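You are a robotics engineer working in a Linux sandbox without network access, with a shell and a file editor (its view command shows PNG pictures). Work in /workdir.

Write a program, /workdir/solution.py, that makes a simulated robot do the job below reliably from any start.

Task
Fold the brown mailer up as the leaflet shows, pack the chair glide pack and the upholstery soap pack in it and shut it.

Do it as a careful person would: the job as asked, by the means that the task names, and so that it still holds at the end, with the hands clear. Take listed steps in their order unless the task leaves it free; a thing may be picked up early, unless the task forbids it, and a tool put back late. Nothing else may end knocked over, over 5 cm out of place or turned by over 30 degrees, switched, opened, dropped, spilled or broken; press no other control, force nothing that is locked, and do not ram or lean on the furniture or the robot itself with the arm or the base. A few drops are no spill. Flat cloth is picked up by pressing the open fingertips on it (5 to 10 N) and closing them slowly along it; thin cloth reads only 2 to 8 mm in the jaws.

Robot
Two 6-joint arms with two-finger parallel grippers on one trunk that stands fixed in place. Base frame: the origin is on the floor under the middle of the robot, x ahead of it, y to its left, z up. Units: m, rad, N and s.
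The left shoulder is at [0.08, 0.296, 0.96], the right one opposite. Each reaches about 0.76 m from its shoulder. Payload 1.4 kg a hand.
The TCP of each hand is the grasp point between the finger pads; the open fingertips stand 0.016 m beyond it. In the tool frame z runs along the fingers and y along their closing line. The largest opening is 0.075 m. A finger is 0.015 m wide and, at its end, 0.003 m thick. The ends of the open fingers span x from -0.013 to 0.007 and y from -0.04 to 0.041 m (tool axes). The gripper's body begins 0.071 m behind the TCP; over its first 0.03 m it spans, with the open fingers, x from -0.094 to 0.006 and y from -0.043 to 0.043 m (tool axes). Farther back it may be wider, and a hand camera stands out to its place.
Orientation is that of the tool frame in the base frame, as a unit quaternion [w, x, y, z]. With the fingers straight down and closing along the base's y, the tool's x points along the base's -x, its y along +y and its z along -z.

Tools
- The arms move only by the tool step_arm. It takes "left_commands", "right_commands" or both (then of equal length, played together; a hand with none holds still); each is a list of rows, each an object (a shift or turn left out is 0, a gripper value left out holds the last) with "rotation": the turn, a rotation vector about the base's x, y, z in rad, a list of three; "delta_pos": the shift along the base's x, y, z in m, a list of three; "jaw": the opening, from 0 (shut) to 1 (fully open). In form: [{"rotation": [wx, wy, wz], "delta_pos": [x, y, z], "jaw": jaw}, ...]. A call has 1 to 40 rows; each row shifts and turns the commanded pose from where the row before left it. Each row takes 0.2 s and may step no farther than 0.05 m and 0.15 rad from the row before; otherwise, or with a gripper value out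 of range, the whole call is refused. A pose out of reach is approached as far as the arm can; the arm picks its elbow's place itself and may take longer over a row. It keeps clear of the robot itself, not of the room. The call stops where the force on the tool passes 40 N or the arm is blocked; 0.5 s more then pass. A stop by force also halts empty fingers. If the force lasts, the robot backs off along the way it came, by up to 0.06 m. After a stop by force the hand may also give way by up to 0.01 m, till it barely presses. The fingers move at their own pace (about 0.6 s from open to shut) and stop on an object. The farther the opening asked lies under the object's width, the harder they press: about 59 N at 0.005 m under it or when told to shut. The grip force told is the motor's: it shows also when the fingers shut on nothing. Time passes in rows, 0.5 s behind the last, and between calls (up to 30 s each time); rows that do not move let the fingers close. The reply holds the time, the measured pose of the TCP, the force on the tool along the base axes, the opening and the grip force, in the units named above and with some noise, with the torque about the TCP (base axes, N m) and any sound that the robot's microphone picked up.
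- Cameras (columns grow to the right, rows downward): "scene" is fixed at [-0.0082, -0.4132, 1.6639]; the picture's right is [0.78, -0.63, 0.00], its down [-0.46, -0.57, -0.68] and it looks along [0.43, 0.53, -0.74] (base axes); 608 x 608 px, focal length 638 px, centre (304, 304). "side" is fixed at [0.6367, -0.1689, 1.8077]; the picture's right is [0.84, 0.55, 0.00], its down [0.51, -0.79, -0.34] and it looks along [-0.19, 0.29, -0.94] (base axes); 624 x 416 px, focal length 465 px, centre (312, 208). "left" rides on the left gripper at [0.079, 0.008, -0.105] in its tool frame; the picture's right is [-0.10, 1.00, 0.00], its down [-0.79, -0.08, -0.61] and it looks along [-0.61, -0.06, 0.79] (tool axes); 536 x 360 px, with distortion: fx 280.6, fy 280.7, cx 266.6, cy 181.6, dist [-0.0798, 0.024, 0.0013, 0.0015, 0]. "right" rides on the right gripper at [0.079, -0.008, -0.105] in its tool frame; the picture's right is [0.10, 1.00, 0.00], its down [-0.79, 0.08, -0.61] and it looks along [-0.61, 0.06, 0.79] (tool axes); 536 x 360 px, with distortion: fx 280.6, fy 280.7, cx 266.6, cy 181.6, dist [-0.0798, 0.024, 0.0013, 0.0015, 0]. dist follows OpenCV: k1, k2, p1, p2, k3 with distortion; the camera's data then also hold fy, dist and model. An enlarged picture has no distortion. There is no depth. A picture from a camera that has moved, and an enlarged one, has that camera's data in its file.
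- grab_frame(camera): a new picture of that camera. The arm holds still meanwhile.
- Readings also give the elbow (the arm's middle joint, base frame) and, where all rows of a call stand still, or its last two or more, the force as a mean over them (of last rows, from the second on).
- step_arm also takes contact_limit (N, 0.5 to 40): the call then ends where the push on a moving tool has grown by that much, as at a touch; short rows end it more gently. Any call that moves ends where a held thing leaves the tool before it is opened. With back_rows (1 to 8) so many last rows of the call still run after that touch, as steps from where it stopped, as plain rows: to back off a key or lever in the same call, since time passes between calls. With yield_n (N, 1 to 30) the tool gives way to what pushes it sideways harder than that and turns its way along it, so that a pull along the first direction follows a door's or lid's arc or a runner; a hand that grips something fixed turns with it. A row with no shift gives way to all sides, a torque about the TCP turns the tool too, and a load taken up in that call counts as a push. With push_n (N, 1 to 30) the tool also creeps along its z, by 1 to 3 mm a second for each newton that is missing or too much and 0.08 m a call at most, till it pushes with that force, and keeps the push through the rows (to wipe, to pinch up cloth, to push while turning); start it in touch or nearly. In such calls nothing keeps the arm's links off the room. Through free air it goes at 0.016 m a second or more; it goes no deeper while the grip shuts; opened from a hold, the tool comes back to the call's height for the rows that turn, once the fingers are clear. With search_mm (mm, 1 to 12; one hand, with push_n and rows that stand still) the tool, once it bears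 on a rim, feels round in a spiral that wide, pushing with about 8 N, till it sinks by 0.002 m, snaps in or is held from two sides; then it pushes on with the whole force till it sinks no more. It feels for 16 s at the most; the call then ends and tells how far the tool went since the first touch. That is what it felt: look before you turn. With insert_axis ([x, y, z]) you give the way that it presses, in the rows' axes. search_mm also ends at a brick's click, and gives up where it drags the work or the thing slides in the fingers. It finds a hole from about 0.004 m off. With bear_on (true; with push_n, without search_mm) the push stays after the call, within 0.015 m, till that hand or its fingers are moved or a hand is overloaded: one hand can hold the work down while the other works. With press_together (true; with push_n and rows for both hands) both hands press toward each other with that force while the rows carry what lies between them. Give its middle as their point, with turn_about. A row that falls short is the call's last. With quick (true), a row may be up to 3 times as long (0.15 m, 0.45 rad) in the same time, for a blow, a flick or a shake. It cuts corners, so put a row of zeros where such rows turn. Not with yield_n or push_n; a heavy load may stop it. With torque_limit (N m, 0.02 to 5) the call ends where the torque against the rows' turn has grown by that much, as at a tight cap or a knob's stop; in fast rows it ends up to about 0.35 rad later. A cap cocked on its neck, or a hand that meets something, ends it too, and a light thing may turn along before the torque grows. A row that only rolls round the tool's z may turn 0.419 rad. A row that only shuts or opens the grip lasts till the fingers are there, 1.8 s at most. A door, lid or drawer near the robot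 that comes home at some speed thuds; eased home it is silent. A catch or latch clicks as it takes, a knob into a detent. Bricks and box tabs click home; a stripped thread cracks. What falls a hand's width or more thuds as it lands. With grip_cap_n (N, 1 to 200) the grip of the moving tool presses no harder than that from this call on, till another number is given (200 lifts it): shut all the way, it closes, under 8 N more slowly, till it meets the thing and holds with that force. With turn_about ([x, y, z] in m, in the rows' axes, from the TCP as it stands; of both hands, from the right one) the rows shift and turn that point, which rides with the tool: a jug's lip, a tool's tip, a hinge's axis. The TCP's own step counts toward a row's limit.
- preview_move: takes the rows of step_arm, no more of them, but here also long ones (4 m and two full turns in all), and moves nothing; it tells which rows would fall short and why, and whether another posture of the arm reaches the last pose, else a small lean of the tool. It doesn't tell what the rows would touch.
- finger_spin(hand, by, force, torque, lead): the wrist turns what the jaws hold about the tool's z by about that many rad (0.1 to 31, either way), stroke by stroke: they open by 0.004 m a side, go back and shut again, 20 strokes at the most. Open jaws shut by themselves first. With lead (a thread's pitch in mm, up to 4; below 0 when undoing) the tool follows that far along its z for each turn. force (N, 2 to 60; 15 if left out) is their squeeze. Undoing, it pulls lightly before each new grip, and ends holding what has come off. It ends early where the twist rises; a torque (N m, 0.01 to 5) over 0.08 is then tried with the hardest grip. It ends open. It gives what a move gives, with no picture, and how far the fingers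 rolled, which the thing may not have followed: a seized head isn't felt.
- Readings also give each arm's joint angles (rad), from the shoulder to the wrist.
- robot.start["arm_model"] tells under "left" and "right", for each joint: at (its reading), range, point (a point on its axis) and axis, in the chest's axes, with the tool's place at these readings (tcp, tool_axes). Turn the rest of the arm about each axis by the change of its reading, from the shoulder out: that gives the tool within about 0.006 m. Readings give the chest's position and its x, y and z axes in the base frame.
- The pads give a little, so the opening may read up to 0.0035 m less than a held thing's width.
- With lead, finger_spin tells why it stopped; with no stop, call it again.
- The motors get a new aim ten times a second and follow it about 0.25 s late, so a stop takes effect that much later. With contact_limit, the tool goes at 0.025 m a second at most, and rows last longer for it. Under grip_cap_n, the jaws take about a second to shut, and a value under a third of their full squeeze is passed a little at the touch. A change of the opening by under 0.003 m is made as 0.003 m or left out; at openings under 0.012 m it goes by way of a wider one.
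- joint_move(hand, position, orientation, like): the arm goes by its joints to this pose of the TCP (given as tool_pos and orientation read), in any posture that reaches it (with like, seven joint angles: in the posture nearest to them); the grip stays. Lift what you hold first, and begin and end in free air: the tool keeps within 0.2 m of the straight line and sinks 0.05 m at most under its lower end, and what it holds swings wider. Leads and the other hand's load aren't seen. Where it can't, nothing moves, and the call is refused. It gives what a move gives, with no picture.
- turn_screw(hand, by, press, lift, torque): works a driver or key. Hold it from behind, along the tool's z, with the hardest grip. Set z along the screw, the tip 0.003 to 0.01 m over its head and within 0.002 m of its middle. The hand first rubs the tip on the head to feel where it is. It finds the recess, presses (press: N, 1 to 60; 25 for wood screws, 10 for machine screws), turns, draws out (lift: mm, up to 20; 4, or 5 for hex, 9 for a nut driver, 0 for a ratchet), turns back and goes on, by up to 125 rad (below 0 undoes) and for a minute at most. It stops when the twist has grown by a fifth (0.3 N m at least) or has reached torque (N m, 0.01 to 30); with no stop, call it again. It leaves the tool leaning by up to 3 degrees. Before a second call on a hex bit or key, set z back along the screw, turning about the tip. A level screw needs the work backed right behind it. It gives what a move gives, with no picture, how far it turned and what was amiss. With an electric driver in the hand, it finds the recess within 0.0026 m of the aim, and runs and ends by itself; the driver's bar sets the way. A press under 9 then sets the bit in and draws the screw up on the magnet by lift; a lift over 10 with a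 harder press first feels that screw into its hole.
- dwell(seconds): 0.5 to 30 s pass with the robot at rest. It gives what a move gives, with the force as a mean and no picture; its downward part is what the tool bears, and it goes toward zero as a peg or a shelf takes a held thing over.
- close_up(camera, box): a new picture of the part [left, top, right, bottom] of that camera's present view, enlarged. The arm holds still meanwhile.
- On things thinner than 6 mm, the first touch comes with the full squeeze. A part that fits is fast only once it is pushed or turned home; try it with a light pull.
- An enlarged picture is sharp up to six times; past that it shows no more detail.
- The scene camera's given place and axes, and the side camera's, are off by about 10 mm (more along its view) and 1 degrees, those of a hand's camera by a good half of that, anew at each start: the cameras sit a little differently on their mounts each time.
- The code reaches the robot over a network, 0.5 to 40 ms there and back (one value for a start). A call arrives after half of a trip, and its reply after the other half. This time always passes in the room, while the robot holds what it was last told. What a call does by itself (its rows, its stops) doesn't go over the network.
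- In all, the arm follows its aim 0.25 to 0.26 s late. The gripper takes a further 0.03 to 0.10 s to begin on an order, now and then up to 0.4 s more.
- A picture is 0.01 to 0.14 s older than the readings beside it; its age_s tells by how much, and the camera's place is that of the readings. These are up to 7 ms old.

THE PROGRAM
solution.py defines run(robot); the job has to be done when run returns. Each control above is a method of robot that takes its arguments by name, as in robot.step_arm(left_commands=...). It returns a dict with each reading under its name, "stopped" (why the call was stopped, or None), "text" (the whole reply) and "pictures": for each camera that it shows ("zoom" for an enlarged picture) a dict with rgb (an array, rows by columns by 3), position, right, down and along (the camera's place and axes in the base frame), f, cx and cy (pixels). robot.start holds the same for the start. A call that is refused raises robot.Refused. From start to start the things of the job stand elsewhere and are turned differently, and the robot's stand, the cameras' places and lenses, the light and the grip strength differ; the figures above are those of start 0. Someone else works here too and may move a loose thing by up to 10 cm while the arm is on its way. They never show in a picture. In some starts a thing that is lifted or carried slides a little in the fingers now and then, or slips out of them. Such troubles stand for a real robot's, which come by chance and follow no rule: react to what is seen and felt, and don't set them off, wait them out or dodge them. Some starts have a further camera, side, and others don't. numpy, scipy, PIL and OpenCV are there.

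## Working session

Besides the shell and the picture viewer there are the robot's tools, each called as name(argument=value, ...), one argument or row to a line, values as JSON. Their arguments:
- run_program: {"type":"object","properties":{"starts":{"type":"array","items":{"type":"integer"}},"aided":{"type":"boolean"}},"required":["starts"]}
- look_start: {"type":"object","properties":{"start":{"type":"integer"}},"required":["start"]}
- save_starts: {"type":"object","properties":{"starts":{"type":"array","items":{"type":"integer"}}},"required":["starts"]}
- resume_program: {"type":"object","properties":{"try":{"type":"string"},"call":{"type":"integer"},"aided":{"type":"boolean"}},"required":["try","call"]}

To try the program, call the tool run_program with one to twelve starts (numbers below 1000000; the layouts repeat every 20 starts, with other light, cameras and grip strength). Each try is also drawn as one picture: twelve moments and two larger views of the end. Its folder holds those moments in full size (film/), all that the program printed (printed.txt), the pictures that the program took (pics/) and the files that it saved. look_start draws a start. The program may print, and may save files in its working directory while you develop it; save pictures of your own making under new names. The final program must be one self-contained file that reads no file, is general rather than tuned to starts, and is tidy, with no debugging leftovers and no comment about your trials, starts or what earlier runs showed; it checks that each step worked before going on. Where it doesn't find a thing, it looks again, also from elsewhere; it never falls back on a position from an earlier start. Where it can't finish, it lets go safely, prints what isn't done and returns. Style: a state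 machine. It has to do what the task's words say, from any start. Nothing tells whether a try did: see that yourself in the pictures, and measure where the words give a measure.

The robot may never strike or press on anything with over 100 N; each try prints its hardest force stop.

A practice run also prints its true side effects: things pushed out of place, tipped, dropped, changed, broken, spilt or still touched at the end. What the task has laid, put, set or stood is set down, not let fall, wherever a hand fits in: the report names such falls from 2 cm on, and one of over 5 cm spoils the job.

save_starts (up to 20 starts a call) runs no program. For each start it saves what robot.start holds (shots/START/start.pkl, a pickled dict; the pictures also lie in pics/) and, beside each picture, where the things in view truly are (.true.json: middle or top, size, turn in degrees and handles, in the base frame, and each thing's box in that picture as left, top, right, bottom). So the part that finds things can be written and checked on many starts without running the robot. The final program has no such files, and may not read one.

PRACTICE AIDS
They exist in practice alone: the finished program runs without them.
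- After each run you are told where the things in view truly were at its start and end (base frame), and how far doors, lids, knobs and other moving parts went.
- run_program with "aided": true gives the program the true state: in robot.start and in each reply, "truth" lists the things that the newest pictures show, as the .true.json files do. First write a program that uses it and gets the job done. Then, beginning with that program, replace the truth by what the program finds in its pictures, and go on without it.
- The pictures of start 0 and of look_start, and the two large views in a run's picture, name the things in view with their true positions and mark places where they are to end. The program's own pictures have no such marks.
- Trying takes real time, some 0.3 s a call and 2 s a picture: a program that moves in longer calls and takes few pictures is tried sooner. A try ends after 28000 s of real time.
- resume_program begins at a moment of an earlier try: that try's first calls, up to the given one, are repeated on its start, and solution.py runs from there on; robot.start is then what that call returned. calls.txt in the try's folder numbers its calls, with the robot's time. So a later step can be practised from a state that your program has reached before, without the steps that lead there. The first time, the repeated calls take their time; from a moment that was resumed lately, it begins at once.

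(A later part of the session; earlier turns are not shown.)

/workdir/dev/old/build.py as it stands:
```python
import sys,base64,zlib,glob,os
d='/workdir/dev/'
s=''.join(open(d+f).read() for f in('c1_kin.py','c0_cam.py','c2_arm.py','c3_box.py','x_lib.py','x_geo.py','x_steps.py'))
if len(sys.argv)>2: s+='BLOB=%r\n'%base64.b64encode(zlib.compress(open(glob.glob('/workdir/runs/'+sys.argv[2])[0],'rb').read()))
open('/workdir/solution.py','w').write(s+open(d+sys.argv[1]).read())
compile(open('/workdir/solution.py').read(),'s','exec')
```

```bash
cd /workdir/dev; cat c6_hands.py
```

```text
# ------------------------------------------------------------ hands and eyes

TABLE_GUESS = 0.74
CHEST_FRONT = 0.18
WORK_X = 0.425
FULL_GRIP = 200


def room_at(arm, tip, tool):
    """How much room a pose leaves to the joints' ends and to the robot's chest, in metres."""
    camera = tip + tool @ vec(0.08, 0, -0.12)
    return min(0.3 * joint_margin(arm.joints_for(tip, tool)), camera[0] - 0.02 - CHEST_FRONT)


def easiest(arm, options, poses):
    """The first option whose poses all leave enough room, or else the one that leaves most."""
    return max(options, key=lambda option: min(0.036, *(room_at(arm, *pose) for pose in poses(option))))


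def leaning_home(arm, tip, lean):
    """Tool axes that lean toward the arm's own shoulder."""
    away = tip - arm_root(arm.hand)
    return rot_z(np.arctan2(away[1], away[0])) @ rot_y(-rad(lean)) @ DOWN


def calibrate(arms, sightings, blank):
    """Fit the arms' errors and the blank's pose to the sightings of it; give the blank and the misfit."""
    def placed(values):
        return Mailer(values[:3], rot_z(values[3]))

    def misfit(values, only=None):
        errors = {s: values[4 + 36 * n:40 + 36 * n] for n, s in enumerate(arms)}
        misses = []
        for s, q, way, gravity, seen_axes, seen_place in sightings:
            if only not in (None, s):
                misses.append(np.full(6, np.nan))
                continue
            axes, place = arms[s].camera_at(q, way, errors[s], gravity)
            twist = turn_of(rot_z(values[3]) @ seen_axes @ axes.T)
            shift = values[:3] + rot_z(values[3]) @ seen_place - place + np.cross(twist, 0.15 * axes[:, 2])
            misses.append(np.r_[shift / 0.0005, twist / 0.002])
        return np.concatenate(misses + [(errors[s] - ERROR_MEAN) / ERROR_SPREAD for s in arms])

    values = np.concatenate([blank.centre, [blank.yaw]] + [arm.errors for arm in arms.values()])
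    owners = [None] * 4 + [s for s in arms for _ in range(36)]
    for _ in range(2):
        miss = misfit(values)
        slopes = [misfit(values + 1e-6 * step, owner) - miss for step, owner in zip(np.eye(len(values)), owners)]
        values = values - np.linalg.lstsq(np.nan_to_num(slopes).T / 1e-6, miss, rcond=None)[0]
    for n, arm in enumerate(arms.values()):
        arm.errors = values[4 + 36 * n:40 + 36 * n]
    return placed(values), np.sqrt(np.mean(misfit(values)[:-72] ** 2))


class Hands:
    """Moving, holding and looking: what all the steps of the job are made of."""

    def __init__(self, robot):
        self.robot = robot
        self.arms = {s: Arm(NAME[s], robot.start) for s in (LEFT, RIGHT)}
        self.box, self.mat = None, None
        self.holding = {}
        self.heard = ""

    # Moving

    def path(self, s):
        return Path(self.arms[s])

    def go(self, *paths, **options):
        reply = play(self.robot, self.arms.values(), *paths, **options)
        self.heard += str(reply.get("heard", ""))

    def fly(self, *paths, **options):
        """Move through free air, which also shows how the arms trail their commands."""
        before = [path.arm.q for path in paths]
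        self.go(*(path.wait(2) for path in paths), **options)
        for path, q in zip(paths, before):
            path.arm.settle(q)

    def come_to(self, s, tip, tool, opening, distance):
        """Bring a hand to that distance short of a pose; give the path that goes on to it."""
        self.fly(self.path(s).grip(opening).swing(tip - distance * tool[:, 2], tool), grip_cap_n=FULL_GRIP)
        return self.path(s).line(tip, speed=0.07).wait(1)

    def rest(self, *sides):
        """Take these hands up beside the mailer, from where their cameras see it."""
        paths = []
        for s in sides:
            tip = self.box.at(s * 195, -20, 135)
            tip[0] = max(tip[0], 0.33)
            tool = easiest(self.arms[s], [self.box.hand(s * 25, pitch) for pitch in (0, 10, 20, 30)],
                           lambda tool: [(tip, tool)])
            path = self.path(s)
            if np.linalg.norm(path.tip - tip) > 0.025 or np.linalg.norm(turn_of(path.tool @ tool.T)) > 0.25:
                paths.append(path.swing(tip, tool).grip(0, 2))
        if paths:
            self.fly(*paths)

    def backed_out(self, path, height):
        """Add a way back along the fingers, till the tips are that high over the table."""
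        rise = self.box.centre[2] + height - path.tip[2]
        return path.line(path.tip - path.tool[:, 2] * np.clip(rise / -path.tool[2, 2], 0.02, 0.16), speed=0.1)

    # Holding the mailer

    def press(self, s, u, v):
        """Press the mailer's floor onto the mat with the shut fingertips."""
        tip = self.box.at(u, v, 3)
        tool = easiest(self.arms[s], [self.box.hand(s * roll, pitch) for roll in (20, 35) for pitch in (0, 10, 20, 30)],
                       lambda tool: [(tip, tool), (tip - 0.1 * tool[:, 2], tool)])
        self.go(self.come_to(s, tip, tool, 0, 0.1).line(force=-12 * EZ, rows=2).wait(1))
        self.holding[s] = "floor"

    def pinch(self, s, tip, tool, opening, distance, what, thinnest=0.001, thickest=0.005):
        """Take card between the fingers and check that it is there."""
        self.go(self.come_to(s, tip, tool, opening, distance).grip(0, 6))
        self.holding[s] = what
        if not thinnest < self.arms[s].width < thickest:
            raise Unfinished(f"the {NAME[s]} hand missed the {what}")

    def let_go(self, s):
        """Take a hand off what it holds, and back to its rest."""
        what = self.holding.pop(s, None)
        if what:
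            path = self.path(s).line(force=np.zeros(3), rows=2).wait(1)
            if what == "wall's top":
                path.line(path.tip + 0.02 * EZ)
            elif what != "floor":
                self.go(path)
                path = self.path(s).grip(32, 4)
            self.go(self.backed_out(path, 0.105), may_lose=True)
        self.rest(s)

    # Looking

    def view(self, camera):
        picture = self.robot.grab_frame(camera=camera)["pictures"][camera]
        solids = [part for arm in self.arms.values() for part in arm.solids(arm.hand != camera)]
        for arm in self.arms.values():
            if arm.hand == camera:
                return View(picture, arm.camera_at(arm.measured, arm.way), solids)
        return View(picture, camera_pose(picture), solids)

    def look(self, moved=(), fixed=()):
        """See where the mailer stands and how it is bent; moved: the creases that may have changed much."""
        self.rest(*(s for s in self.arms if s not in self.holding))
        views = [self.view(NAME[s]) for s in self.arms]
        self.box = self.measure(views, moved, fixed)

    def measure(self, views, moved, fixed):
        box = fit_mailer(self.box, views, moved, fixed)
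        if box is None:
            raise Unfinished("the mailer was not seen where it should be")
        return box

    def standby(self, s):
        """The pose in which a hand is out of the other's way and overlooks the table."""
        return vec(0.3, 0.46 if s == LEFT else -0.27, 0.97), rot_z(s * 0.8) @ rot_y(-0.3) @ DOWN

    def viewpoints(self, s, count):
        """Poses that show the flat blank to a hand's camera and differ as much as they can."""
        arm, random, found = self.arms[s], np.random.default_rng(count), []

        def shows_outline(axes, place):
            x, y, z = ((self.box.centre + OUTLINE @ self.box.axes.T / 1000 - place) @ axes).T
            seen = OUTLINE[(np.abs(x) < 0.85 * z) & (y > -0.55 * z) & (y < np.minimum(np.abs(x) - 0.2 * z, 0.2 * z))]
            return len(seen) > 140 and np.linalg.eigvalsh(np.cov(seen[:, :2].T))[0] > 55 ** 2

        for _ in range(20000):
            lean, heading = random.uniform(0, 0.85), random.uniform(-np.pi, np.pi)
            tool = turn(lean * vec(np.cos(heading), np.sin(heading), 0)) @ rot_z(random.uniform(-2.2, 2.7)) @ DOWN
            eye, gaze = tool @ vec(0.08, 0, -0.12), tool @ vec(-0.3, 0, 0.95)
            target = self.box.at(random.uniform(-70, 70), random.uniform(-20, 100), 0)
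            tip = target + gaze * (random.uniform(0.06, 0.15) + eye[2]) / min(gaze[2], -0.1) - eye
            spots = np.array([tip, tip + eye, tip - tool @ (WRIST_TO_TCP + TIP)])
            clear = (spots[:, 0].min() > 0.235 and spots[1, 2] > target[2] + 0.1 and gaze[2] < -0.6
                     and np.all(spots[:, :2].max(0) < self.box.centre[:2] + (0.17, 0.16)))
            q = inverse(arm.hand, tip - tool @ TIP, tool) if clear else None
            if joint_margin(q) > 0.15 and shows_outline(tool @ arm.mount[0], tip + eye):
                found.append((q, tip, tool))
                if len(found) == 15 * count:
                    break
        if not found:
            raise Unfinished(f"the {NAME[s]} hand cannot look at the mailer")
        joints = np.array([pose[0] for pose in found]) * (1, 1, 1, 1, 1, 0.6)
        chosen = [np.abs(joints - joints.mean(0)).sum(1).argmin()]
        while len(chosen) < count:
            chosen.append(np.min([np.linalg.norm(joints - joints[k], axis=1) for k in chosen], 0).argmax())
        tour = [chosen.pop(0)]
        while chosen:
            tour.append(chosen.pop(np.abs(joints[chosen] - joints[tour[-1]]).max(1).argmin()))
        return [found[k][1:] for k in tour]

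    def sight_blank(self, count):
        """Calibrate both arms on the flat blank, with that many views each, and find it and the mat."""
        sightings, views = [], []
        for s, arm in self.arms.items():
            for tip, tool in self.viewpoints(s, count):
                self.fly(self.path(s).grip(0).travel(tip, tool).wait(2))
                view = self.view(arm.hand)
                seen = blank_in_view(self.box, view)
                if seen is not None:
                    view.axes, view.place = seen.axes.T @ view.axes, seen.local(view.place) / 1000
                    sightings.append((s, arm.measured, arm.way, gravity_torques(arm.hand, arm.measured),
                                      view.axes, view.place))
                    views.append(view)
                    self.box, misfit = calibrate(self.arms, sightings, self.box)
            self.fly(self.path(s).travel(*self.standby(s)))
            if sum(sighting[0] == s for sighting in sightings) < 0.6 * count or misfit > 2.5:
                raise Unfinished("the views of the blank do not agree")
        for view in views:
            view.axes, view.place = self.box.axes @ view.axes, self.box.at(*view.place * 1000)
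        self.mat = find_mat(views, self.box)
```

```bash
cd /workdir/dev; sed -n 1,345p c7_job.py
```

```text
# ------------------------------------------------------------------ the job

FRONT_END, BACK_END = -1, 1
END = {FRONT_END: "front", BACK_END: "back"}

# The outline of the shut fingers, in millimetres from their tip.
SHUT_FINGERS = np.vstack([np.linspace(a, b, 12) * (1, s, 1) for s in (1, -1) for a, b in (
    ((7, 2, 0), (9, 8, -29)), ((-6, 2, 0), (-34, 8, -29)), ((9, 8, -29), (10, 22, -70)),
    ((-34, 8, -29), (-83, 22, -70)))])


def touching(box, name, u, v, tool, gap=0.0):
    """Where the shut fingertips are when the fingers just touch a panel's outer face, and the way into it."""
    axes = box.frame(name)[0]
    points = SHUT_FINGERS @ (axes.T @ tool).T + (u, v, 0)
    outline = PANELS[name][3].astype(np.float32)
    over = [cv2.pointPolygonTest(outline, (point[0], point[1]), False) >= 0 for point in points]
    return box.on(name, u, v, -points[over, 2].max() - gap), axes[:, 2]


def outer_pad(box, s, u, z, roll, pitch, opening):
    """The pose in which the end of the outer finger's pad is at (u, z), across a side wall."""
    return box.at(s * (u - opening / 2 * cos(roll)), 0, z + opening / 2 * sin(roll)), box.hand(s * roll, pitch)


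def tipped(box, tilt, lift):
    """The mailer with its floor tilted, standing on its front wall's edge, which rises by the angle lift."""
    axes = box.axes @ rot_x(rad(tilt))
    crease = box.at(0, -119 + 62.5 * cos(lift), 62.5 * sin(lift))
    return Mailer(crease + 0.0565 * axes[:, 1], axes, box.angles)


def carried(pose, before, after):
    """Where a hand must be that held the mailer in this pose before it was moved."""
    change = after.axes @ before.axes.T
    return after.centre + change @ (pose[0] - before.centre), change @ pose[1]


class Job(Hands):
    """The steps of the job, each with its own motions."""

    def __init__(self, robot):
        super().__init__(robot)
        self.found = self.calibrated = False
        self.locked = set()
        self.packs = [Pack("chair glide pack", (0.085, 0.05, 0.019), "red"),
                      Pack("upholstery soap pack", (0.075, 0.045, 0.018), "purple")]

    def check(self, *moved):
        """Look at the mailer; the creases that the locked side walls hold need no measuring."""
        self.look(moved, [name for name in CREASES for s in self.locked
                          if name in END.values() or name.startswith(NAME[s]) and "wing" not in name])

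    def expect(self, angles):
        self.box = self.box.bent(angles)

    def site(self, x, beside, turned=0.0):
        """The mailer at that distance from the robot, that far left of the mat's middle and turned to the right."""
        return Mailer(vec(x, self.mat[1] + beside, self.box.centre[2]), rot_z(-rad(90 + turned)), self.box.angles)

    def far_left(self):
        """From 0 to 1: how hard it is for the right hand to reach the mat."""
        return np.interp(self.mat[1], (0.2, 0.3), (0, 1))

    def site_for(self, s):
        """Where the mailer stands while this hand works on its side."""
        if s == LEFT:
            return self.site(WORK_X, -0.08, -4 * self.far_left())
        return self.site(WORK_X, np.clip(0.2 - self.mat[1], -0.07, -0.005))

    def flat_site(self):
        """Where the flat blank has most room; with its right flap raised it can lie farther right."""
        return self.site(min(WORK_X, self.mat[0] - 0.085), -0.07 if self.box.flap(RIGHT) > 30 else -0.015)

    def lies_at(self, site):
        return np.linalg.norm(site.centre - self.box.centre) < 0.016 and abs(wrap(site.yaw - self.box.yaw)) < 0.08

    def slide(self, s, site):
        """Slide the mailer to a site by the wall that this hand holds, and hold it down there."""
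        path, start = self.path(s).line(force=np.zeros(3), rows=2), self.box
        grasp = path.tip, path.tool
        for f in parts(1 + int(np.linalg.norm(site.centre - start.centre) / 0.008 + abs(wrap(site.yaw - start.yaw)) / 0.05)):
            path.line(*carried(grasp, start, start.toward(site, f)), rows=1)
        self.box = Mailer(site.centre, site.axes, start.angles)
        self.go(path.wait(2).line(force=-10 * EZ, rows=2).wait(2))

    def free_hands(self):
        if self.holding:
            for s in list(self.holding):
                self.let_go(s)
            self.check()

    # Finding the blank and laying it ready

    def find(self):
        self.box = None
        for swivel in (0, 0.5, -0.5):
            poses = {s: self.standby(s) for s in self.arms}
            self.fly(*(self.path(s).grip(0).travel(tip, rot_z(s * swivel) @ tool) for s, (tip, tool) in poses.items()))
            for camera in ("left", "right", "scene"):
                view = self.view(camera)
                blank = blank_in_view(find_blank(view, TABLE_GUESS), view)
                if blank is not None:
                    self.box = Mailer(vec(*blank.centre[:2], TABLE_GUESS), rot_z(blank.yaw))
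                    self.sight_blank(3)
                    self.found = True
                    return
        raise Unfinished("the mailer was not found")

    def centred(self):
        return self.lies_at(self.flat_site())

    def centre(self):
        """Slide the blank to its site under the fingertips: of both hands, or of the left one past a raised flap."""
        start, goal = self.box, self.flat_site()
        spots = {s: [(s * 122, 0), (s * 114, 86), (s * 104, 185)] for s in self.arms}
        if start.flap(RIGHT) > 30:
            spots = {LEFT: [(0, 52)]}

        def pose(s, choice, box, height=3):
            spot, lean = choice
            return box.at(*spot, height), leaning_home(self.arms[s], start.toward(goal, 0.5).at(*spot, 0), lean)

        chosen = {s: easiest(self.arms[s], [(spot, lean) for lean in (12, 24, 36) for spot in spots[s]],
                             lambda choice: [pose(s, choice, box, height) for box in (start, goal) for height in (3, 70)])
                  for s in spots}
        self.fly(*(self.path(s).grip(0).travel(*pose(s, chosen[s], start, 70)) for s in chosen))
        paths = {s: self.path(s).line(*pose(s, chosen[s], start), rows=5).line(force=-6 * EZ, rows=3) for s in chosen}
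        ends = {s: pose(s, chosen[s], goal)[0] for s in chosen}
        for s, path in paths.items():
            path.line(force=-6 * EZ + 3 * (ends[s] - path.tip) / max(np.linalg.norm(ends[s] - path.tip), 0.005), rows=2)
            for f in parts(14):
                path.line(*pose(s, chosen[s], start.toward(goal, f)), rows=1)
        self.box = goal
        self.go(*(path.wait(2) for path in paths.values()))
        lags = {s: (ends[s] - self.arms[s].tip()[0]) * (1, 1, 0) for s in chosen}
        self.go(*(self.path(s).line(ends[s] + lags[s], rows=3).wait(2).line(ends[s], force=-6 * EZ, rows=1)
                  .line(force=np.zeros(3), rows=2).line(ends[s] + 0.07 * EZ, rows=4) for s in chosen))
        self.look(fixed=CREASES)

    def calibrate_fully(self):
        self.fly(*(self.path(s).travel(*self.standby(s)) for s in self.arms))
        self.sight_blank(8)
        self.calibrated = True
        self.rest(LEFT, RIGHT)

    # Folding

    def raise_flap(self, s):
        """Lift the edge of an inner wall off the mat and crease it, so that it can be taken hold of."""
        box = self.box
        self.press(-s, -s * 30, 10)

        def pad(u, z):
            return outer_pad(box, s, u, z, 7, pitch, 45)

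        def push(inward, down=0.0):
            return box.way(-s * inward, 0, -down)

        def arc(angle, below=0.0):
            return pad(160 + 63 * cos(angle), 63 * sin(angle) - below)

        pitch = easiest(self.arms[s], (0, 10, 20, 30), lambda pitch: [
            outer_pad(box, s, u, z, 7, pitch, 45) for u, z in ((229, 0), (135, 40), (200, 100))])
        self.fly(self.path(s).grip(45).swing(*pad(229, 70)))
        path = self.path(s).line(*pad(229, 8)).wait(1)
        for top in (40, 55) if box.flap(s) < 12 else ():
            path.line(*pad(228, 0), force=push(0, 2.5), rows=4).line(*pad(223, 0), force=push(4.5, 2), rows=5).wait(2)
            for angle in sweep(0, top, 5):
                path.line(*arc(angle), force=push(4.5 * cos(angle / 2), 4.5 * sin(angle / 2)), rows=1)
            self.go(path.wait(5))
            path = self.path(s).line(*arc(top / 2), force=push(1), rows=3).line(*pad(230, 22), force=push(0), rows=3)
            path.line(*pad(229, 8), rows=2)
        path.line(*pad(228, 1))
        for angle in np.linspace(20, 100, 15):
            path.line(*arc(angle, 20), force=push(2 * (angle < 60)), rows=1)
        self.go(path.line(*pad(136, 36), force=push(1.5)).wait(8))
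        self.go(self.backed_out(self.path(s).line(*pad(165, 42), force=push(0)).line(*pad(207, 36)), 0.1))
        self.expect({NAME[s] + " top": 55 - box.angles[NAME[s] + " inner"]})
        self.let_go(-s)
        self.check(NAME[s] + " top")

    def fold_front_and_back(self):
        """Carry the blank tilted by its left flap, crease the front wall, and swing the back wall over."""
        start = self.box
        site = self.site(WORK_X, -0.075, 9 * self.far_left())
        flap = start.flap(LEFT) + 2

        def on_flap(box, pitch, off=0.0):
            tool = box.hand(flap - 88, pitch)
            return box.at(-157 - 36 * cos(flap), 15, 1.5 + 36 * sin(flap)) - off * tool[:, 2], tool

        pitch = easiest(self.arms[LEFT], (-8, -2, 4, 10, 16), lambda pitch: [
            on_flap(box, pitch, off) for box in (start, site) for off in (0, 0.07)])
        self.pinch(LEFT, *on_flap(start, pitch), 38, 0.07, "flap")
        grasp = self.arms[LEFT].tip(planned=True)

        def tilt(path, box, angle, lift):
            return path.line(*carried(grasp, start, tipped(box, angle, lift)), rows=1)

        def behind_lid(floor, angle, back, v):
            """The pose of the right hand's shut fingers behind the lid."""
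            steep = angle + back
            rise, swing = np.interp(steep, (100, 150), (28, 42)), np.interp(steep, (55, 155), (15, 20))
            roll = np.interp(steep, (55, 155), (20, 70))
            tool = site.axes @ tool_axes(vec(-cos(rise) * cos(swing), cos(rise) * sin(swing), -sin(rise)),
                                         vec(0, -cos(roll), -sin(roll)))
            return floor.bent({"back": back}).on("lid", 52, v, np.interp(steep, (55, 120, 155), (-14, -7, -3))), tool

        def swing_back(first, last):
            path = self.path(RIGHT)
            for back in sweep(first, last, 14):
                path.line(*behind_lid(site, 0, back, np.interp(back, (90, 140), (205, 165))), rows=1)
            return path

        left = self.path(LEFT)
        for f in parts(12):
            tilt(left, start.toward(site, f), 30 * f, 30 * f)
        self.box = site
        self.go(left.wait(1))

        pin, tool = site.at(35, -85, 3), site.hand(20, 9, 85)
        self.go(self.come_to(RIGHT, pin - 0.025 * tool[:, 2], tool, 0, 0.055))
        left = self.path(LEFT)
        for f in parts(6):
            tilt(left, site, 30 + 10 * f, 30 - 30 * f)
        self.go(left, self.path(RIGHT).line(pin, rows=6).line(force=-8 * EZ, rows=3).wait(1))
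        left = self.path(LEFT)
        for angle in sweep(40, 55, 8):
            tilt(left, site, angle, 0)
        self.go(left.wait(2))
        self.robot.dwell(seconds=15)
        left = self.path(LEFT)
        for f in parts(5):
            tilt(left, site, 55 - f, 28 * f)
        self.go(left, self.backed_out(self.path(RIGHT).wait(2).line(force=np.zeros(3), rows=2), 0.11).wait(1))

        self.go(self.come_to(RIGHT, *behind_lid(tipped(site, 54, 28), 54, -9, 250), 0, 0.1))
        left, right = self.path(LEFT), self.path(RIGHT)
        for f in parts(16):
            angle, lift = 54 * (1 - f), 28 * max(0, 1 - 2 * f)
            tilt(left, site, angle, lift)
            right.line(*behind_lid(tipped(site, angle, lift), angle, 99 * f - 9, 250 - 45 * f), rows=1)
        self.go(left.wait(2), right.wait(2))
        self.go(swing_back(90, 157).wait(2))
        self.robot.dwell(seconds=25)
        right = swing_back(157, 80)
        self.go(right.line(right.tip - 0.09 * right.tool[:, 2]))
        self.expect({"front": 29, "back": 81})
        self.rest(RIGHT)
        self.let_go(LEFT)
        self.check("front", "back")

    def hold_front(self, s):
        """Stand the front wall upright with this hand, slide the mailer to where the other works, and hold it."""
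        if self.holding.get(s) == "front wall":
            return
        self.free_hands()

        def pose(box, angle, off=0.0):
            box = box.bent({"front": angle})
            return (box.on("front", s * 50, -84.5, THICK / 2 - off),
                    box.frame("front")[0] @ rot_x(HALF_PI) @ box.axes.T @ box.hand(s * 29, 0, s * 90))

        box, resting = self.box, self.box.angles["front"]
        angle = max(resting, min(resting + 30, 62))
        self.pinch(s, *pose(box, angle, 28 * np.tan(rad(angle - resting))), 41, 0.055, "front wall")
        path = self.path(s).line(*pose(box, angle), rows=3).line(force=-6 * EZ * (angle < 80), rows=2)
        for step in sweep(angle, 91, 6):
            path.line(*pose(box, step))
        self.go(path)
        self.expect({"front": 90})
        self.slide(s, self.site_for(-s))
        self.check()

    def push_over(self, s, name, pose, first, last, force):
        """Push a panel round with the shut fingers, hold it there till its crease has set, and let it come back."""
        def at(angle, gap=0.0):
            angles, u, v, tool = pose(angle)
            tip, inward = touching(self.box.bent(angles), name, u, v, tool, gap)
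            return tip, tool, inward

        tip, tool, _ = at(first - 4, 8)
        path = self.come_to(s, tip, tool, 0, 0.055)
        for angle in sweep(first, last, int((last - first) / 7)):
            tip, tool, inward = at(angle)
            path.line(tip, tool, force=force(angle) * inward)
        self.go(path.wait(2))
        self.robot.dwell(seconds=15)
        path, free = self.path(s), 0.65 * (last - 12) - 5
        for angle in sweep(last, free + 3, 5):
            tip, tool, inward = at(angle)
            path.line(tip, tool, force=force(last) * inward * max(0, angle - free - 15) / 60)
        self.go(self.backed_out(path.line(at(free, 6)[0]), max(0.11, path.tip[2] - self.box.centre[2] + 0.03)))

    def fold_ear(self, s, end):
        self.hold_front(-s)
        name, box = f"{NAME[s]} {END[end]} ear", self.box
        back = box.angles["back"]

        def front_pose(angle):
            tool = box.hand(s * 15, np.interp(angle, (0, 70, 150), (21, 18, 12)))
            return {name: angle}, s * np.interp(angle, (0, 60), (130.3, 126.3)), -90.5, tool

        def back_pose(angle):
            """The hand winds between the wing and the flap, and a loose back wall gives way to it."""
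            roll, pitch, spin = (np.interp(angle, (-4, 8, 20, 32, 45, 68, 100, 160), values) for values in (
                (39, 37, 33, 28, 23, 21, 20, 21), (9, 18, 29, 36, 45, 47, 43, 41), (-15, -18, -20, -20, -20, -5, 10, 15)))
            give = 0 if self.locked else np.interp(angle, (0, 25, 60, 90, 160), (0, 7, 7, 0, -9))
            return ({name: angle, "back": min(back + give, 89)}, s * np.interp(angle, (0, 60), (130.3, 126.3)), 97,
                    box.hand(s * roll, pitch, s * spin))

        first = max(0, box.angles[name] - 5)
        self.push_over(s, name, back_pose if end == BACK_END else front_pose, first, 160,
                       lambda angle: 1.5 * min(1, (angle - first) / 20))
        self.expect({name: 90, "back": back if self.locked or end == FRONT_END else 65})
        self.check(name)

    def fold_flap(self, s):
        self.hold_front(-s)
        top, inner, box = NAME[s] + " top", NAME[s] + " inner", self.box
        first, kink = box.flap(s), box.angles[inner]

        def pose(angle):
            return ({top: angle - kink, inner: kink}, s * 205, 0,
                    box.hand(s * np.interp(angle, (50, 100, 160), (30, 10, 8)), 25))

        self.push_over(s, inner, pose, first, 168, lambda angle: 3 * min(1, (angle - first) / 70))
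        self.expect({top: 102 - kink})
        self.check(top)

    def straighten_back(self, s):
        """Nudge the lid forward till the back wall stands upright."""
        self.hold_front(-s)
        box, tool = self.box, self.box.hand(s * 55, 22, s * 70)

        def behind(angle, gap):
            return box.bent({"back": angle}).on("lid", s * 64, 238, -gap)

        self.fly(self.path(s).swing(box.at(s * 160, 0, 200), tool))
        path = self.come_to(s, behind(box.angles["back"], 20), tool, 0, 0.05)
        for angle in np.linspace(box.angles["back"], 98, 6):
            path.line(behind(angle, 12))
        path.wait(5).line(behind(76, 16))
        self.go(path.line(path.tip - 0.06 * tool[:, 2]))
```

```bash
cd /workdir/dev; sed -n 345,660p c7_job.py; cat d_dev.py build.py
```

```text
        self.go(path.line(path.tip - 0.06 * tool[:, 2]))
        self.expect({"back": 83})
        self.check("back")

    def roll_side(self, s):
        """Raise a side wall over its ears, roll the inner wall down inside, and squeeze till the tabs lock."""
        self.hold_front(-s)
        box, holder = self.box, self.arms[-s]

        def pad(u, z, roll, opening):
            return outer_pad(box, s, u, z, roll, 28, opening)

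        under = self.come_to(s, *pad(152, 4, 45, 75), 75, 0.09)
        held, force = holder.tip(planned=True), holder.force
        tipping = self.path(-s).line(force=0.3 * force, rows=2)
        self.go(tipping.swivel(box.at(-s * 93, 0, 0), box.way(0, -s * rad(4), 0), 3).wait(2))
        self.go(under)
        path = self.path(s).wait(2)
        for angle in sweep(15, 90, 13):
            out, reach = np.interp(angle, (15, 45), (13, 2.5)), np.interp(angle, (15, 45, 90), (57, 50, 48))
            path.line(*pad(93.3 + reach * cos(angle) + out * sin(angle), 1.5 + reach * sin(angle) - out * cos(angle),
                           45, 75), force=2 * box.way(-s * sin(angle), 0, cos(angle)))
        self.go(path.wait(2), self.path(-s).line(*held, force=force, rows=4), may_lose=True)
        path = self.path(s)
        for roll, opening in ((37, 70), (29, 64), (21, 58), (14, 54), (9, 50)):
            path.grip(opening).line(*pad(95.5, 50, roll, opening))
        path.wait(3)
        for z, opening, roll, down in ((50, 50, 7, 3), (42, 49, 6, 5), (34, 48, 5, 6), (26, 46, 4, 7),
                                       (17, 44, 3, 8), (8, 42, 2, 8)):
            path.grip(opening).line(*pad(95.5, z - opening * sin(roll), roll, opening),
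                                    force=box.way(-s * 1.5, 0, -down), rows=2)
        self.go(path.wait(3), may_lose=True)
        self.heard = ""
        self.go(self.path(s).line(force=-2 * EZ, rows=2).grip(27).line(*pad(95.5, 8, 1, 27), rows=3).wait(1),
                may_lose=True)
        self.go(self.path(s).grip(0).line(*pad(95.5, 8, 1, 10), force=np.zeros(3), rows=2).wait(6), may_lose=True)
        squeezed = self.arms[s].width
        self.go(self.path(s).wait(8), grip_cap_n=5, may_lose=True)
        self.go(self.path(s).wait(20), grip_cap_n=1, may_lose=True)
        self.go(self.path(s).grip(26, 5))
        self.go(self.backed_out(self.path(s), 0.12), grip_cap_n=FULL_GRIP)
        side = NAME[s]
        self.expect({side + " outer": 89.6, side + " top": 84, side + " inner": 95.5, side + " front ear": 90,
                     side + " back ear": 90, "front": 90, "back": 89.5})
        if "click" in self.heard and squeezed < 0.012:
            self.locked.add(s)
            self.check()
        else:
            self.check(side + " outer", side + " inner", side + " top", "back")

    # Packing

    def make_room(self):
        """Stand the folded mailer where the right hand reaches into it, and let go of it."""
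        far = self.far_left()
        goal = self.site(WORK_X - 0.02 * far, -0.08 - 0.03 * far, -28 * far)
        if not self.lies_at(goal):
            if LEFT in self.holding:
                self.slide(LEFT, goal)
            else:
                self.hold_side(RIGHT, goal)
        self.free_hands()

    def find_pack(self, pack):
        """Look for a pack on the table beside the mat, from one place after the other."""
        height, arm = self.box.centre[2], self.arms[RIGHT]

        def outside(point):
            return np.any(np.abs(self.box.local(point)[:2]) > (95, 60)) and point[1] < self.mat[1] + 0.245

        for x, beside, heading in ((-0.06, -0.36, 0), (-0.06, -0.46, 0.2), (-0.08, -0.3, -0.6), (-0.12, -0.3, 0.6)):
            tip = vec(np.clip(self.mat[0] + x, 0.33, 0.47), self.mat[1] + beside, height + 0.19)
            tool = easiest(arm, [rot_z(heading) @ rot_y(-rad(lean)) @ DOWN for lean in (10, 20, 30)],
                           lambda tool: [(tip, tool)])
            self.fly(self.path(RIGHT).grip(75).travel(tip, tool).wait(1))
            if pack.locate([self.view("right")], height, outside):
                return
        self.rest(RIGHT)
        if not pack.locate([self.view(camera) for camera in ("left", "scene")], height, outside):
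            raise Unfinished(f"the {pack.name} was not found")

    def grasp_for(self, pack):
        """The pose in which the hand best takes a pack by its long sides, and how far it leans along the pack."""
        best = np.inf, None
        for lean in (32, 27, 36, 22, 39, 42, 45):
            for across in (0, 5, -5, 10, -10, 15, -15):
                for half_turn in (0, np.pi):
                    tool = pack.axes @ rot_z(half_turn) @ rot_x(rad(across)) @ rot_y(-rad(lean)) @ DOWN
                    tip = pack.centre + EZ * (0.033 * sin(abs(across)) - 0.0025) + 0.005 * tool[:, 2] * (1, 1, 0)
                    room = min(room_at(self.arms[RIGHT], tip + height * EZ, tool) for height in (0, 0.05))
                    camera = self.box.local(tip + tool @ vec(0.09, 0, -0.13))
                    cost = abs(lean - 32) + 2 * max(0, lean - 35) + 1.5 * abs(across) + 330 * max(0, 0.036 - room)
                    cost += 100 * (abs(camera[0]) < 175 and abs(camera[1]) < 100)
                    if room > 0.008 and cost < best[0]:
                        best = cost, (tip, tool, lean)
        if best[1] is None:
            raise Unfinished(f"the {pack.name} is out of reach")
        return best[1]

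    def pick(self, pack):
        """Take a pack up; give the lean of the hand that holds it."""
        arm, height = self.arms[RIGHT], self.box.centre[2]
        self.find_pack(pack)
        for _ in range(3):
            tip, tool, lean = self.grasp_for(pack)
            self.fly(self.path(RIGHT).grip(75).travel(tip + 0.055 * EZ, tool))
            expected = pack.centre
            if not pack.locate([self.view("right")], height, lambda point: np.linalg.norm(point - expected) < 0.15):
                raise Unfinished(f"the {pack.name} is no longer where it was seen")
            if np.linalg.norm(pack.centre - expected) < 0.02:
                break
        tip, tool, lean = self.grasp_for(pack)
        if np.linalg.norm(turn_of(tool @ arm.tip(planned=True)[1].T)) > 0.3:
            self.fly(self.path(RIGHT).travel(tip + 0.055 * EZ, tool))
        self.go(self.path(RIGHT).line(tip + 0.025 * EZ, tool).line(tip, speed=0.04).wait(2))
        self.go(self.path(RIGHT).grip(0, 7), grip_cap_n=30)
        self.holding[RIGHT] = "pack"
        if abs(arm.width + 0.001 - pack.size[1]) > 0.005:
            raise Unfinished(f"the {pack.name} was missed")
        self.go(self.path(RIGHT).line(tip + 0.055 * EZ))
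        return lean

    def stow(self, pack, u, roll):
        """Set a pack down on the mailer's floor."""
        self.make_room()
        lean, box = self.pick(pack), self.box
        pitch = np.clip(lean, 29, 36 - roll / 4)
        tool, z = box.hand(roll, pitch), 6 + 40 * sin(abs(lean - pitch)) + 25 * sin(roll)
        self.go(self.path(RIGHT).travel(box.at(225, -8, z + 85), tool).line(box.at(u, 0, z + 80), speed=0.1).wait(2))
        path = self.path(RIGHT).line(box.at(u, 4, z + 15)).line(box.at(u, 4, z + 1), speed=0.03)
        self.go(path.line(force=-1.5 * EZ, rows=2).wait(1).line(force=np.zeros(3), rows=1).line(path.tip + 0.001 * EZ))
        self.go(self.path(RIGHT).grip(1000 * pack.size[1] + 9, 5))
        del self.holding[RIGHT]
        self.fly(self.path(RIGHT).line(box.at(u, -6, 100), speed=0.08).grip(75, 2))
        seen = pack.guesses([self.view("right")], box.centre[2])
        pack.packed = any(np.all(np.abs(box.local(point)[:2]) < (72, 48)) for point in seen)
        self.fly(self.path(RIGHT).line(box.at(195, -20, 135), speed=0.12))
        self.check()

    # Shutting

    def hold_side(self, s, site=None):
        """Take a side wall between the fingers, slide the mailer to its site and hold it down."""
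        if self.holding.get(s) == "side wall":
            return
        self.free_hands()
        self.pinch(s, self.box.at(s * 89.8, -17, 43), self.box.hand(s * 2, 40), 38, 0.052, "side wall", 0.006, 0.013)
        self.slide(s, site or (self.site_for(LEFT) if s == RIGHT else self.site(WORK_X, -0.08)))
        self.check()

    def fold_tuck(self):
        self.hold_side(LEFT)
        start = self.box

        def pose(tuck, lid):
            box = start.bent({"tuck": tuck, "lid": lid})
            return (box.on("tuck", 48, 259.5),
                    box.frame("tuck")[0] @ tool_axes(-vec(sin(65), cos(65), 0), vec(cos(65), -sin(65), 0)))

        tuck, lid = start.angles["tuck"], start.angles["lid"]
        self.pinch(RIGHT, *pose(tuck, lid), 52, 0.07, "tuck flap")
        path = self.path(RIGHT)
        for f in parts(12):
            path.line(*pose(tuck + f * (105 - tuck), lid + f * (-25 - lid)))
        self.go(path.wait(2))
        self.robot.dwell(seconds=15)
        path = self.path(RIGHT)
        for f in parts(6):
            path.line(*pose(105 - 45 * f, 25 * f - 25))
        self.go(path.wait(1).grip(38, 4).line(path.tip - 0.07 * path.tool[:, 2]), may_lose=True)
        del self.holding[RIGHT]
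        self.expect({"tuck": 58, "lid": 0})
        self.check("tuck")

    def fold_wing(self, s):
        self.hold_side(-s)
        name, box = NAME[s] + " wing", self.box

        def pose(angle):
            tool = box.hand(s * np.interp(angle, (0, 160), (46, 55)), np.interp(angle, (0, 90, 160), (10, 35, 50)))
            return tool, s * 121, 182

        first = box.angles[name] - 4
        self.push_over(s, name, pose, first, 162, lambda angle: 2.3 * min(1, (angle - first) / 20))
        self.expect({name: 88})
        self.check(name)

    def shut(self):
        """Straddle lid and tuck flap with one hand, bring the flap in behind the front wall, and press the lid home."""
        self.free_hands()
        box, arm = self.box, self.arms[LEFT]
        top, tool = box.at(90.5, 0, 66), box.hand(45, 15)
        path = self.come_to(RIGHT, top + 0.015 * EZ, tool, 0, 0.05)
        self.go(path.line(top, rows=4).line(force=-14 * EZ, rows=3).wait(1))
        self.holding[RIGHT] = "wall's top"

        def tool_at(pitch):
            return box.axes @ rot_x(rad(pitch)) @ box.axes.T @ box.hand(-22, 0, -90)

        def straddle(lid, tuck, down, pitch, slack):
            bent, across = box.bent({"lid": lid, "tuck": tuck}), box.way(0, cos(pitch), sin(pitch))
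            front, normal = bent.on("tuck", 0, 229.5 + down, 0), bent.frame("lid")[0][:, 2]
            opening = np.clip(1000 * (bent.on("lid", 0, 0, 0) - front) @ normal / (across @ normal) + slack, 10, 72)
            return front + across * opening / 2000, tool_at(pitch), opening

        def on_lid(lid, along, opening, pitch):
            rear = box.bent({"lid": lid}).on("lid", 0, 119.4 + along, 0)
            return rear - box.way(0, cos(pitch), sin(pitch)) * opening / 2000, tool_at(pitch), opening

        def follow(offset, tip, tool, opening, back, down):
            """Go on to a pose; give the offset that makes up for how far the hand was pushed off it."""
            self.go(self.path(LEFT).grip(opening).line(tip + offset, tool, force=box.way(0, back, -down), rows=3)
                    .wait(1), may_lose=True)
            return np.clip(offset + 0.6 * (tip - arm.tip()[0]), -0.025, 0.025)

        # Each stage: lid, tuck flap, the front finger's place on it, pitch, slack in the jaws, push back and down.
        stages = np.array([(box.angles["lid"], box.angles["tuck"], 40, 6, 20, 0, 0), (15, 76, 40, 6, 20, 0, 1.5),
                           (30, 90, 40, 5, 13, 0.5, 2.5), (42, 104, 40, 4, 1, 1, 4.5), (51, 114, 40, 4, -1, 0, 5),
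                           (59, 117, 40, 9, -1, -1.2, 5), (69, 112, 36, 17, -1, -2.5, 3.5)])
        tip, tool, opening = straddle(*stages[0, :5])
        above = tip + 0.023 * EZ
        self.fly(self.path(LEFT).grip(opening).swing(above + box.way(-0.1, 0, 0), tool).line(above))
        offset = np.zeros(3)
        for before, after in zip(stages, stages[1:]):
            for stage in before + np.outer(parts(3), after - before):
                offset = follow(offset, *straddle(*stage[:5]), *stage[5:])
        offset *= 0.5
        for stage in ((71, 52, 62, 14), (73, 56, 68, 10), (76, 60, 72, 6), (81, 64, 72, 5), (86, 64, 72, 5),
                      (90, 64, 72, 5)):
            offset = follow(offset, *on_lid(*stage), -2 * (stage[0] < 80), 4)
        self.go(self.path(LEFT).line(force=-5 * EZ, rows=2).wait(3))
        self.robot.dwell(seconds=20)
        path = self.path(LEFT).line(force=np.zeros(3), rows=2)
        self.go(path.line(path.tip + 0.09 * EZ), may_lose=True)
        self.expect({"lid": 90, "tuck": 89, "left wing": 89, "right wing": 89})
        self.let_go(RIGHT)
        self.check("lid")

    # Getting clear

    def withdraw(self):
        """Let go of everything and take both hands up."""
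        for s, arm in self.arms.items():
            path = self.path(s).line(force=np.zeros(3), rows=2)
            if self.holding.pop(s, None) == "pack":
                path.line(vec(*path.tip[:2], self.box.centre[2] + 0.008))
            self.go(path.wait(1), may_lose=True)
            self.go(self.backed_out(self.path(s).grip(1000 * arm.width + 20, 4), 0.12), may_lose=True)


class State:
    """A state of the job: what is done in it, when it is over, and the state to go back to if it fails."""

    def __init__(self, name, act, is_over, back_to=None, tries=3):
        self.name, self.act, self.is_over = name, act, is_over
        self.back_to, self.tries = back_to or name, tries


def make_states(job):
    def bent(name, least):
        return lambda: job.box.angles[name] >= least

    def flap_bent(s, least):
        return lambda: job.box.flap(s) >= least

    states = [State("find the mailer", job.find, lambda: job.found),
              State("lay it ready", job.centre, job.centred, tries=4),
              State("calibrate", job.calibrate_fully, lambda: job.calibrated and job.centred(), "lay it ready")]
    states += [State("raise the right flap", partial(job.raise_flap, RIGHT), flap_bent(RIGHT, 42), tries=4),
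               State("make room on the left", job.centre, job.centred, tries=4),
               State("raise the left flap", partial(job.raise_flap, LEFT), flap_bent(LEFT, 42), tries=4)]
    states += [State("fold the front and back walls", job.fold_front_and_back, bent("back", 55))]
    for s in (LEFT, RIGHT):
        side = NAME[s]
        states += [State(f"fold the {side} {END[end]} ear", partial(job.fold_ear, s, end),
                         bent(f"{side} {END[end]} ear", 78)) for end in (BACK_END, FRONT_END)]
        states += [State(f"fold the {side} flap", partial(job.fold_flap, s), flap_bent(s, 88)),
                   State(f"stand the back wall up for the {side} wall", partial(job.straighten_back, s),
                         bent("back", 79)),
                   State(f"lock the {side} wall", partial(job.roll_side, s), lambda s=s: s in job.locked,
                         f"fold the {side} back ear")]
    states += [State(f"pack the {pack.name}", partial(job.stow, pack, u, roll), lambda pack=pack: pack.packed, tries=5)
               for pack, u, roll in zip(job.packs, (-37, 27), (12, 0))]
    return states + [State("fold the left wing", partial(job.fold_wing, LEFT), bent("left wing", 83)),
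                     State("fold the tuck flap", job.fold_tuck, bent("tuck", 45)),
                     State("fold the right wing", partial(job.fold_wing, RIGHT), bent("right wing", 83)),
                     State("shut the lid", job.shut, bent("lid", 84), "fold the left wing")]


def work(job, states, index=0):
    """Go through the states; give the number of the one that could not be done, or None."""
    names = [state.name for state in states]
    while index < len(states):
        state = states[index]
        if state.is_over():
            index += 1
            continue
        if not state.tries:
            return index
        state.tries -= 1
        job.enter(state, index)
        try:
            state.act()
        except (Unfinished, job.robot.Refused) as trouble:
            print(f"{state.name}: {trouble}")
            job.recover()
        if not state.is_over():
            index = names.index(state.back_to)
    return None


# ---- development wrapper
import pickle,base64,zlib,time,traceback
np.set_printoptions(precision=3,suppress=True,linewidth=200)
nums=lambda v:'('+','.join(f'{a:.0f}' for a in v)+')'
TRUE={n:'brown mailer '+{'front':'front wall','back':'back wall','tuck':'tuck flap'}.get(n,n.replace('outer','outer wall').replace('inner','inner wall').replace(' top',' wall top').replace('wing','lid wing')) for n in CREASES}
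SH={n:''.join(w[0] for w in n.split()) if ' ' in n else n[0].upper() for n in CREASES}
class Spy:
    def __init__(s,robot): s.r=robot;s.Refused=robot.Refused;s.start=robot.start;s.calls=0;s.job=None;s.time=0
    def __getattr__(s,n):
        def f(**k):
            r=getattr(s.r,n)(**k);s.calls+=1;s.time=r.get('time_s',s.time)
            if s.job is not None:
                for t in r.get('truth',[]): s.job.T[t['name']]=t;s.job.fresh[t['name']]=s.calls
                if n=='grab_frame': s.job.pics.append(r['pictures'][k['camera']])
            if r.get('heard'): print('  heard',r['heard'])
            for key in r:
                if 'out of reach' in key: print('  !',key[:5],r[key][:90])
            if r.get('stopped'): print('  stop',r['stopped'][:90])
            return r
        return f
def felt(a):
    pts,ax,p,T=chain(a.hand,a.measured);J=np.cross(ax,p+T@TIP-pts);w=1/(LAG_SCATTER*STIFFNESS)
    return a.force+np.linalg.lstsq(J*w[:,None],STIFFNESS*(a.q-a.measured)*w,rcond=None)[0]
class Halt(BaseException): pass
class Dev(Job):
    G=None;n=0;state=''
    def __init__(s,robot): super().__init__(robot);s.T={};s.fresh={};s.pics=[]
    def enter(s,state,index):
        if index>=STOP: raise Halt
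        s.state=state.name;r=s.robot;s.pics=[];d={k:v for k,v in s.__dict__.items() if k!='robot'};d['index']=index;d['calls']=r.calls+1
        d['arms']={k:a.__dict__ for k,a in s.arms.items()};d['packs']=[p.__dict__ for p in s.packs];d['box']=s.box and s.box.__dict__
        if not DRY and r.calls>getattr(s,'calls0',0): r.dwell(seconds=.5);pickle.dump(d,open(f'{r.calls}.state','wb'))
        print(f'[{index}] {state.name} call {r.calls} t{r.time:.0f}')
    def truth(s,since):
        "true box in my frame, and the angles seen lately"
        if s.G is None or s.fresh.get('brown mailer',-1)<since: return None,{}
        m=s.T['brown mailer'];R,t=s.G;A={n:s.T[k]['now'] for n,k in TRUE.items() if k in s.T and s.fresh.get(k,-1)>=since}
        return Mailer(vec(*(R@vec(*m['centre'])+t)[:2],s.box.centre[2]),R@rot_z(rad(m['yaw']))),A
    def sight_blank(s,count):
        cal=calibrate;log=[]
        def spy(*a): o=cal(*a);log.append(o[1]);return o
        globals()['calibrate']=spy
        try: super().sight_blank(count)
        finally: globals()['calibrate']=cal;print('  cal',len(log),np.round(log[-1:],2))
        if 'brown mailer' in s.T:
            m=s.T['brown mailer'];R=rot_z(s.box.yaw-rad(m['yaw']));s.G=R,s.box.centre-R@vec(*m['centre'][:2],.74)
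            print('  gauge',nums((s.box.centre-vec(*m['centre'][:2],.74))*1e3),round(np.degrees(wrap(s.box.yaw-rad(m['yaw']))),1),'mat',s.mat)
    def view(s,camera):
        v=super().view(camera);v.raw=(s.pics[-1],(v.axes,v.place),[p for a in s.arms.values() for p in a.solids(a.hand!=camera)])
        if s.state.startswith(('find','calib')): s.keep(dict(raw=[v.raw],box=s.box and s.box.__dict__,T=s.T,cam=camera),'cal')
        if s.state.startswith('pack'): s.keep(dict(raw=[v.raw],box=s.box.__dict__,T=s.T,G=s.G,state=s.state),'pk')
        return v
    def keep(s,d,kind):
        if not DRY: s.n+=1;open(f'{s.n:03d}.{kind}','wb').write(zlib.compress(pickle.dumps(d),1))
    def measure(s,views,moved,fixed):
        since=s.robot.calls-1;exp=s.box
        if CHEAT and 'side' in s.cams: s.robot.grab_frame(camera='side')
        true,A=s.truth(since);s.keep(dict(raw=[v.raw for v in views],box=exp.__dict__,moved=moved,fixed=fixed,true=true and true.__dict__,A=A,state=s.state,holding=dict(s.holding)),'look')
        got=fit_mailer(exp,views,moved,fixed);o=f'  look{s.n} '
        dev=lambda a,b:nums(b.local(a.centre)[:2])+f'y{np.degrees(wrap(a.yaw-b.yaw)):.1f}'
        if got is None: o+='LOST '
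        else: o+='%d/%d '%edge_support(got,views)+'moved'+dev(got,exp)+' '+' '.join(f'{SH[n]}={got.angles[n]:.0f}' for n in CREASES if n in moved or abs(got.angles[n]-exp.angles[n])>4)
        if true is not None:
            g=got or exp;o+=' | err'+dev(g,true)+(f" tilt{s.T['brown mailer']['tilt']}" if s.T['brown mailer']['tilt'] else '')+' '+' '.join(f'{SH[n]}:{a:.0f}' for n,a in A.items() if n in moved or abs(a-g.angles[n])>5)
            if CHEAT:
                if got is None or np.linalg.norm(g.centre-true.centre)>.004 or abs(wrap(g.yaw-true.yaw))>.035: g=true.bent(g.angles);o+=' CHEAT'
                got=g.bent({n:a for n,a in A.items() if n not in fixed})
        print(o)
        if got is None: raise Unfinished('the mailer was not seen where it should be')
        return got
    def pinch(s,side,*a,**k):
        try: super().pinch(side,*a,**k)
        finally: r=s.arms[side];print('  pinch',round(r.width*1e3,1),nums(s.box.local(r.tip()[0])-s.box.local(a[0])))
    def go(s,*paths,**k):
        super().go(*paths,**k)
        if LOUD and any(w in s.state for w in LOUD):
            _,A=s.truth(-1);old=s.__dict__.setdefault('old',{});o=[f'{SH[n]}={a:.0f}' for n,a in A.items() if abs(a-old.get(n,0))>=2];old.update({n:a for n,a in A.items() if abs(a-old.get(n,0))>=2})
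            print('   ',*[f"{p.arm.hand[0]}{nums(s.box.local(p.arm.tip()[0]))} d{nums(s.box.axes.T@(p.arm.tip()[0]-p.tip)*1e3)} f{nums(s.box.axes.T@felt(p.arm))} w{p.arm.width*1e3:.0f}" for p in paths],*o)
    def recover(s):
        if not RECOVER:
            if 'side' in s.cams: s.robot.grab_frame(camera='side')
            raise Halt
        super().recover()
def run(robot):
    spy=Spy(robot);index=0
    if BLOB:
        d=pickle.loads(zlib.decompress(base64.b64decode(BLOB)));job=Dev.__new__(Dev);index=d.pop('index');spy.calls=job.calls0=d.pop('calls');job.__dict__.update(d);job.robot=spy
        def mk(c,v): o=c.__new__(c);o.__dict__.update(v);return o
        job.arms={k:mk(Arm,v) for k,v in d['arms'].items()};job.packs=[mk(Pack,v) for v in d['packs']];job.box=d['box'] and mk(Mailer,d['box'])
    else: job=Dev(spy);job.cams=list(robot.start['pictures']);job.T={t['name']:t for t in robot.start.get('truth',[])}
    spy.job=job;t0=time.time()
    if 'experiment' in globals(): return experiment(job)
    try: print('RESULT',work(job,make_states(job),index))
    except Halt: print('HALT')
    except Exception: print(traceback.format_exc()[-900:])
    print(f'calls {spy.calls} t{spy.time:.0f} real {time.time()-t0:.0f}')
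import sys,base64,zlib,glob,os
"build.py final | build.py [state=glob] [CHEAT=1] [STOP=n] [LOUD=a,b] [RECOVER=1]"
d='/workdir/dev/'
s=''.join(open(d+f).read() for f in('c1_kin.py','c0_cam.py','c2_arm.py','c3_box.py','c4_see.py','c5_pack.py','c6_hands.py','c7_job.py'))
if sys.argv[1:]==['final']: s=open(d+'c_head.py').read()+s+open(d+'c8_run.py').read()
else:
    o=dict(a.split('=') for a in sys.argv[1:]);s+=open(d+'d_dev.py').read()
    blob=base64.b64encode(zlib.compress(open(glob.glob('/workdir/runs/'+o['state'])[0],'rb').read())) if 'state' in o else None
    s+=f"DRY=False;CHEAT={o.get('CHEAT',0)};STOP={o.get('STOP',99)};RECOVER={o.get('RECOVER',0)};LOUD={[w for w in o.get('LOUD','').split(',') if w]}\nBLOB={blob!r}\n"
if 'X' in locals().get('o',{}): s+=open(d+o['X']).read()
open('/workdir/solution.py','w').write(s);compile(s,'s','exec')
```

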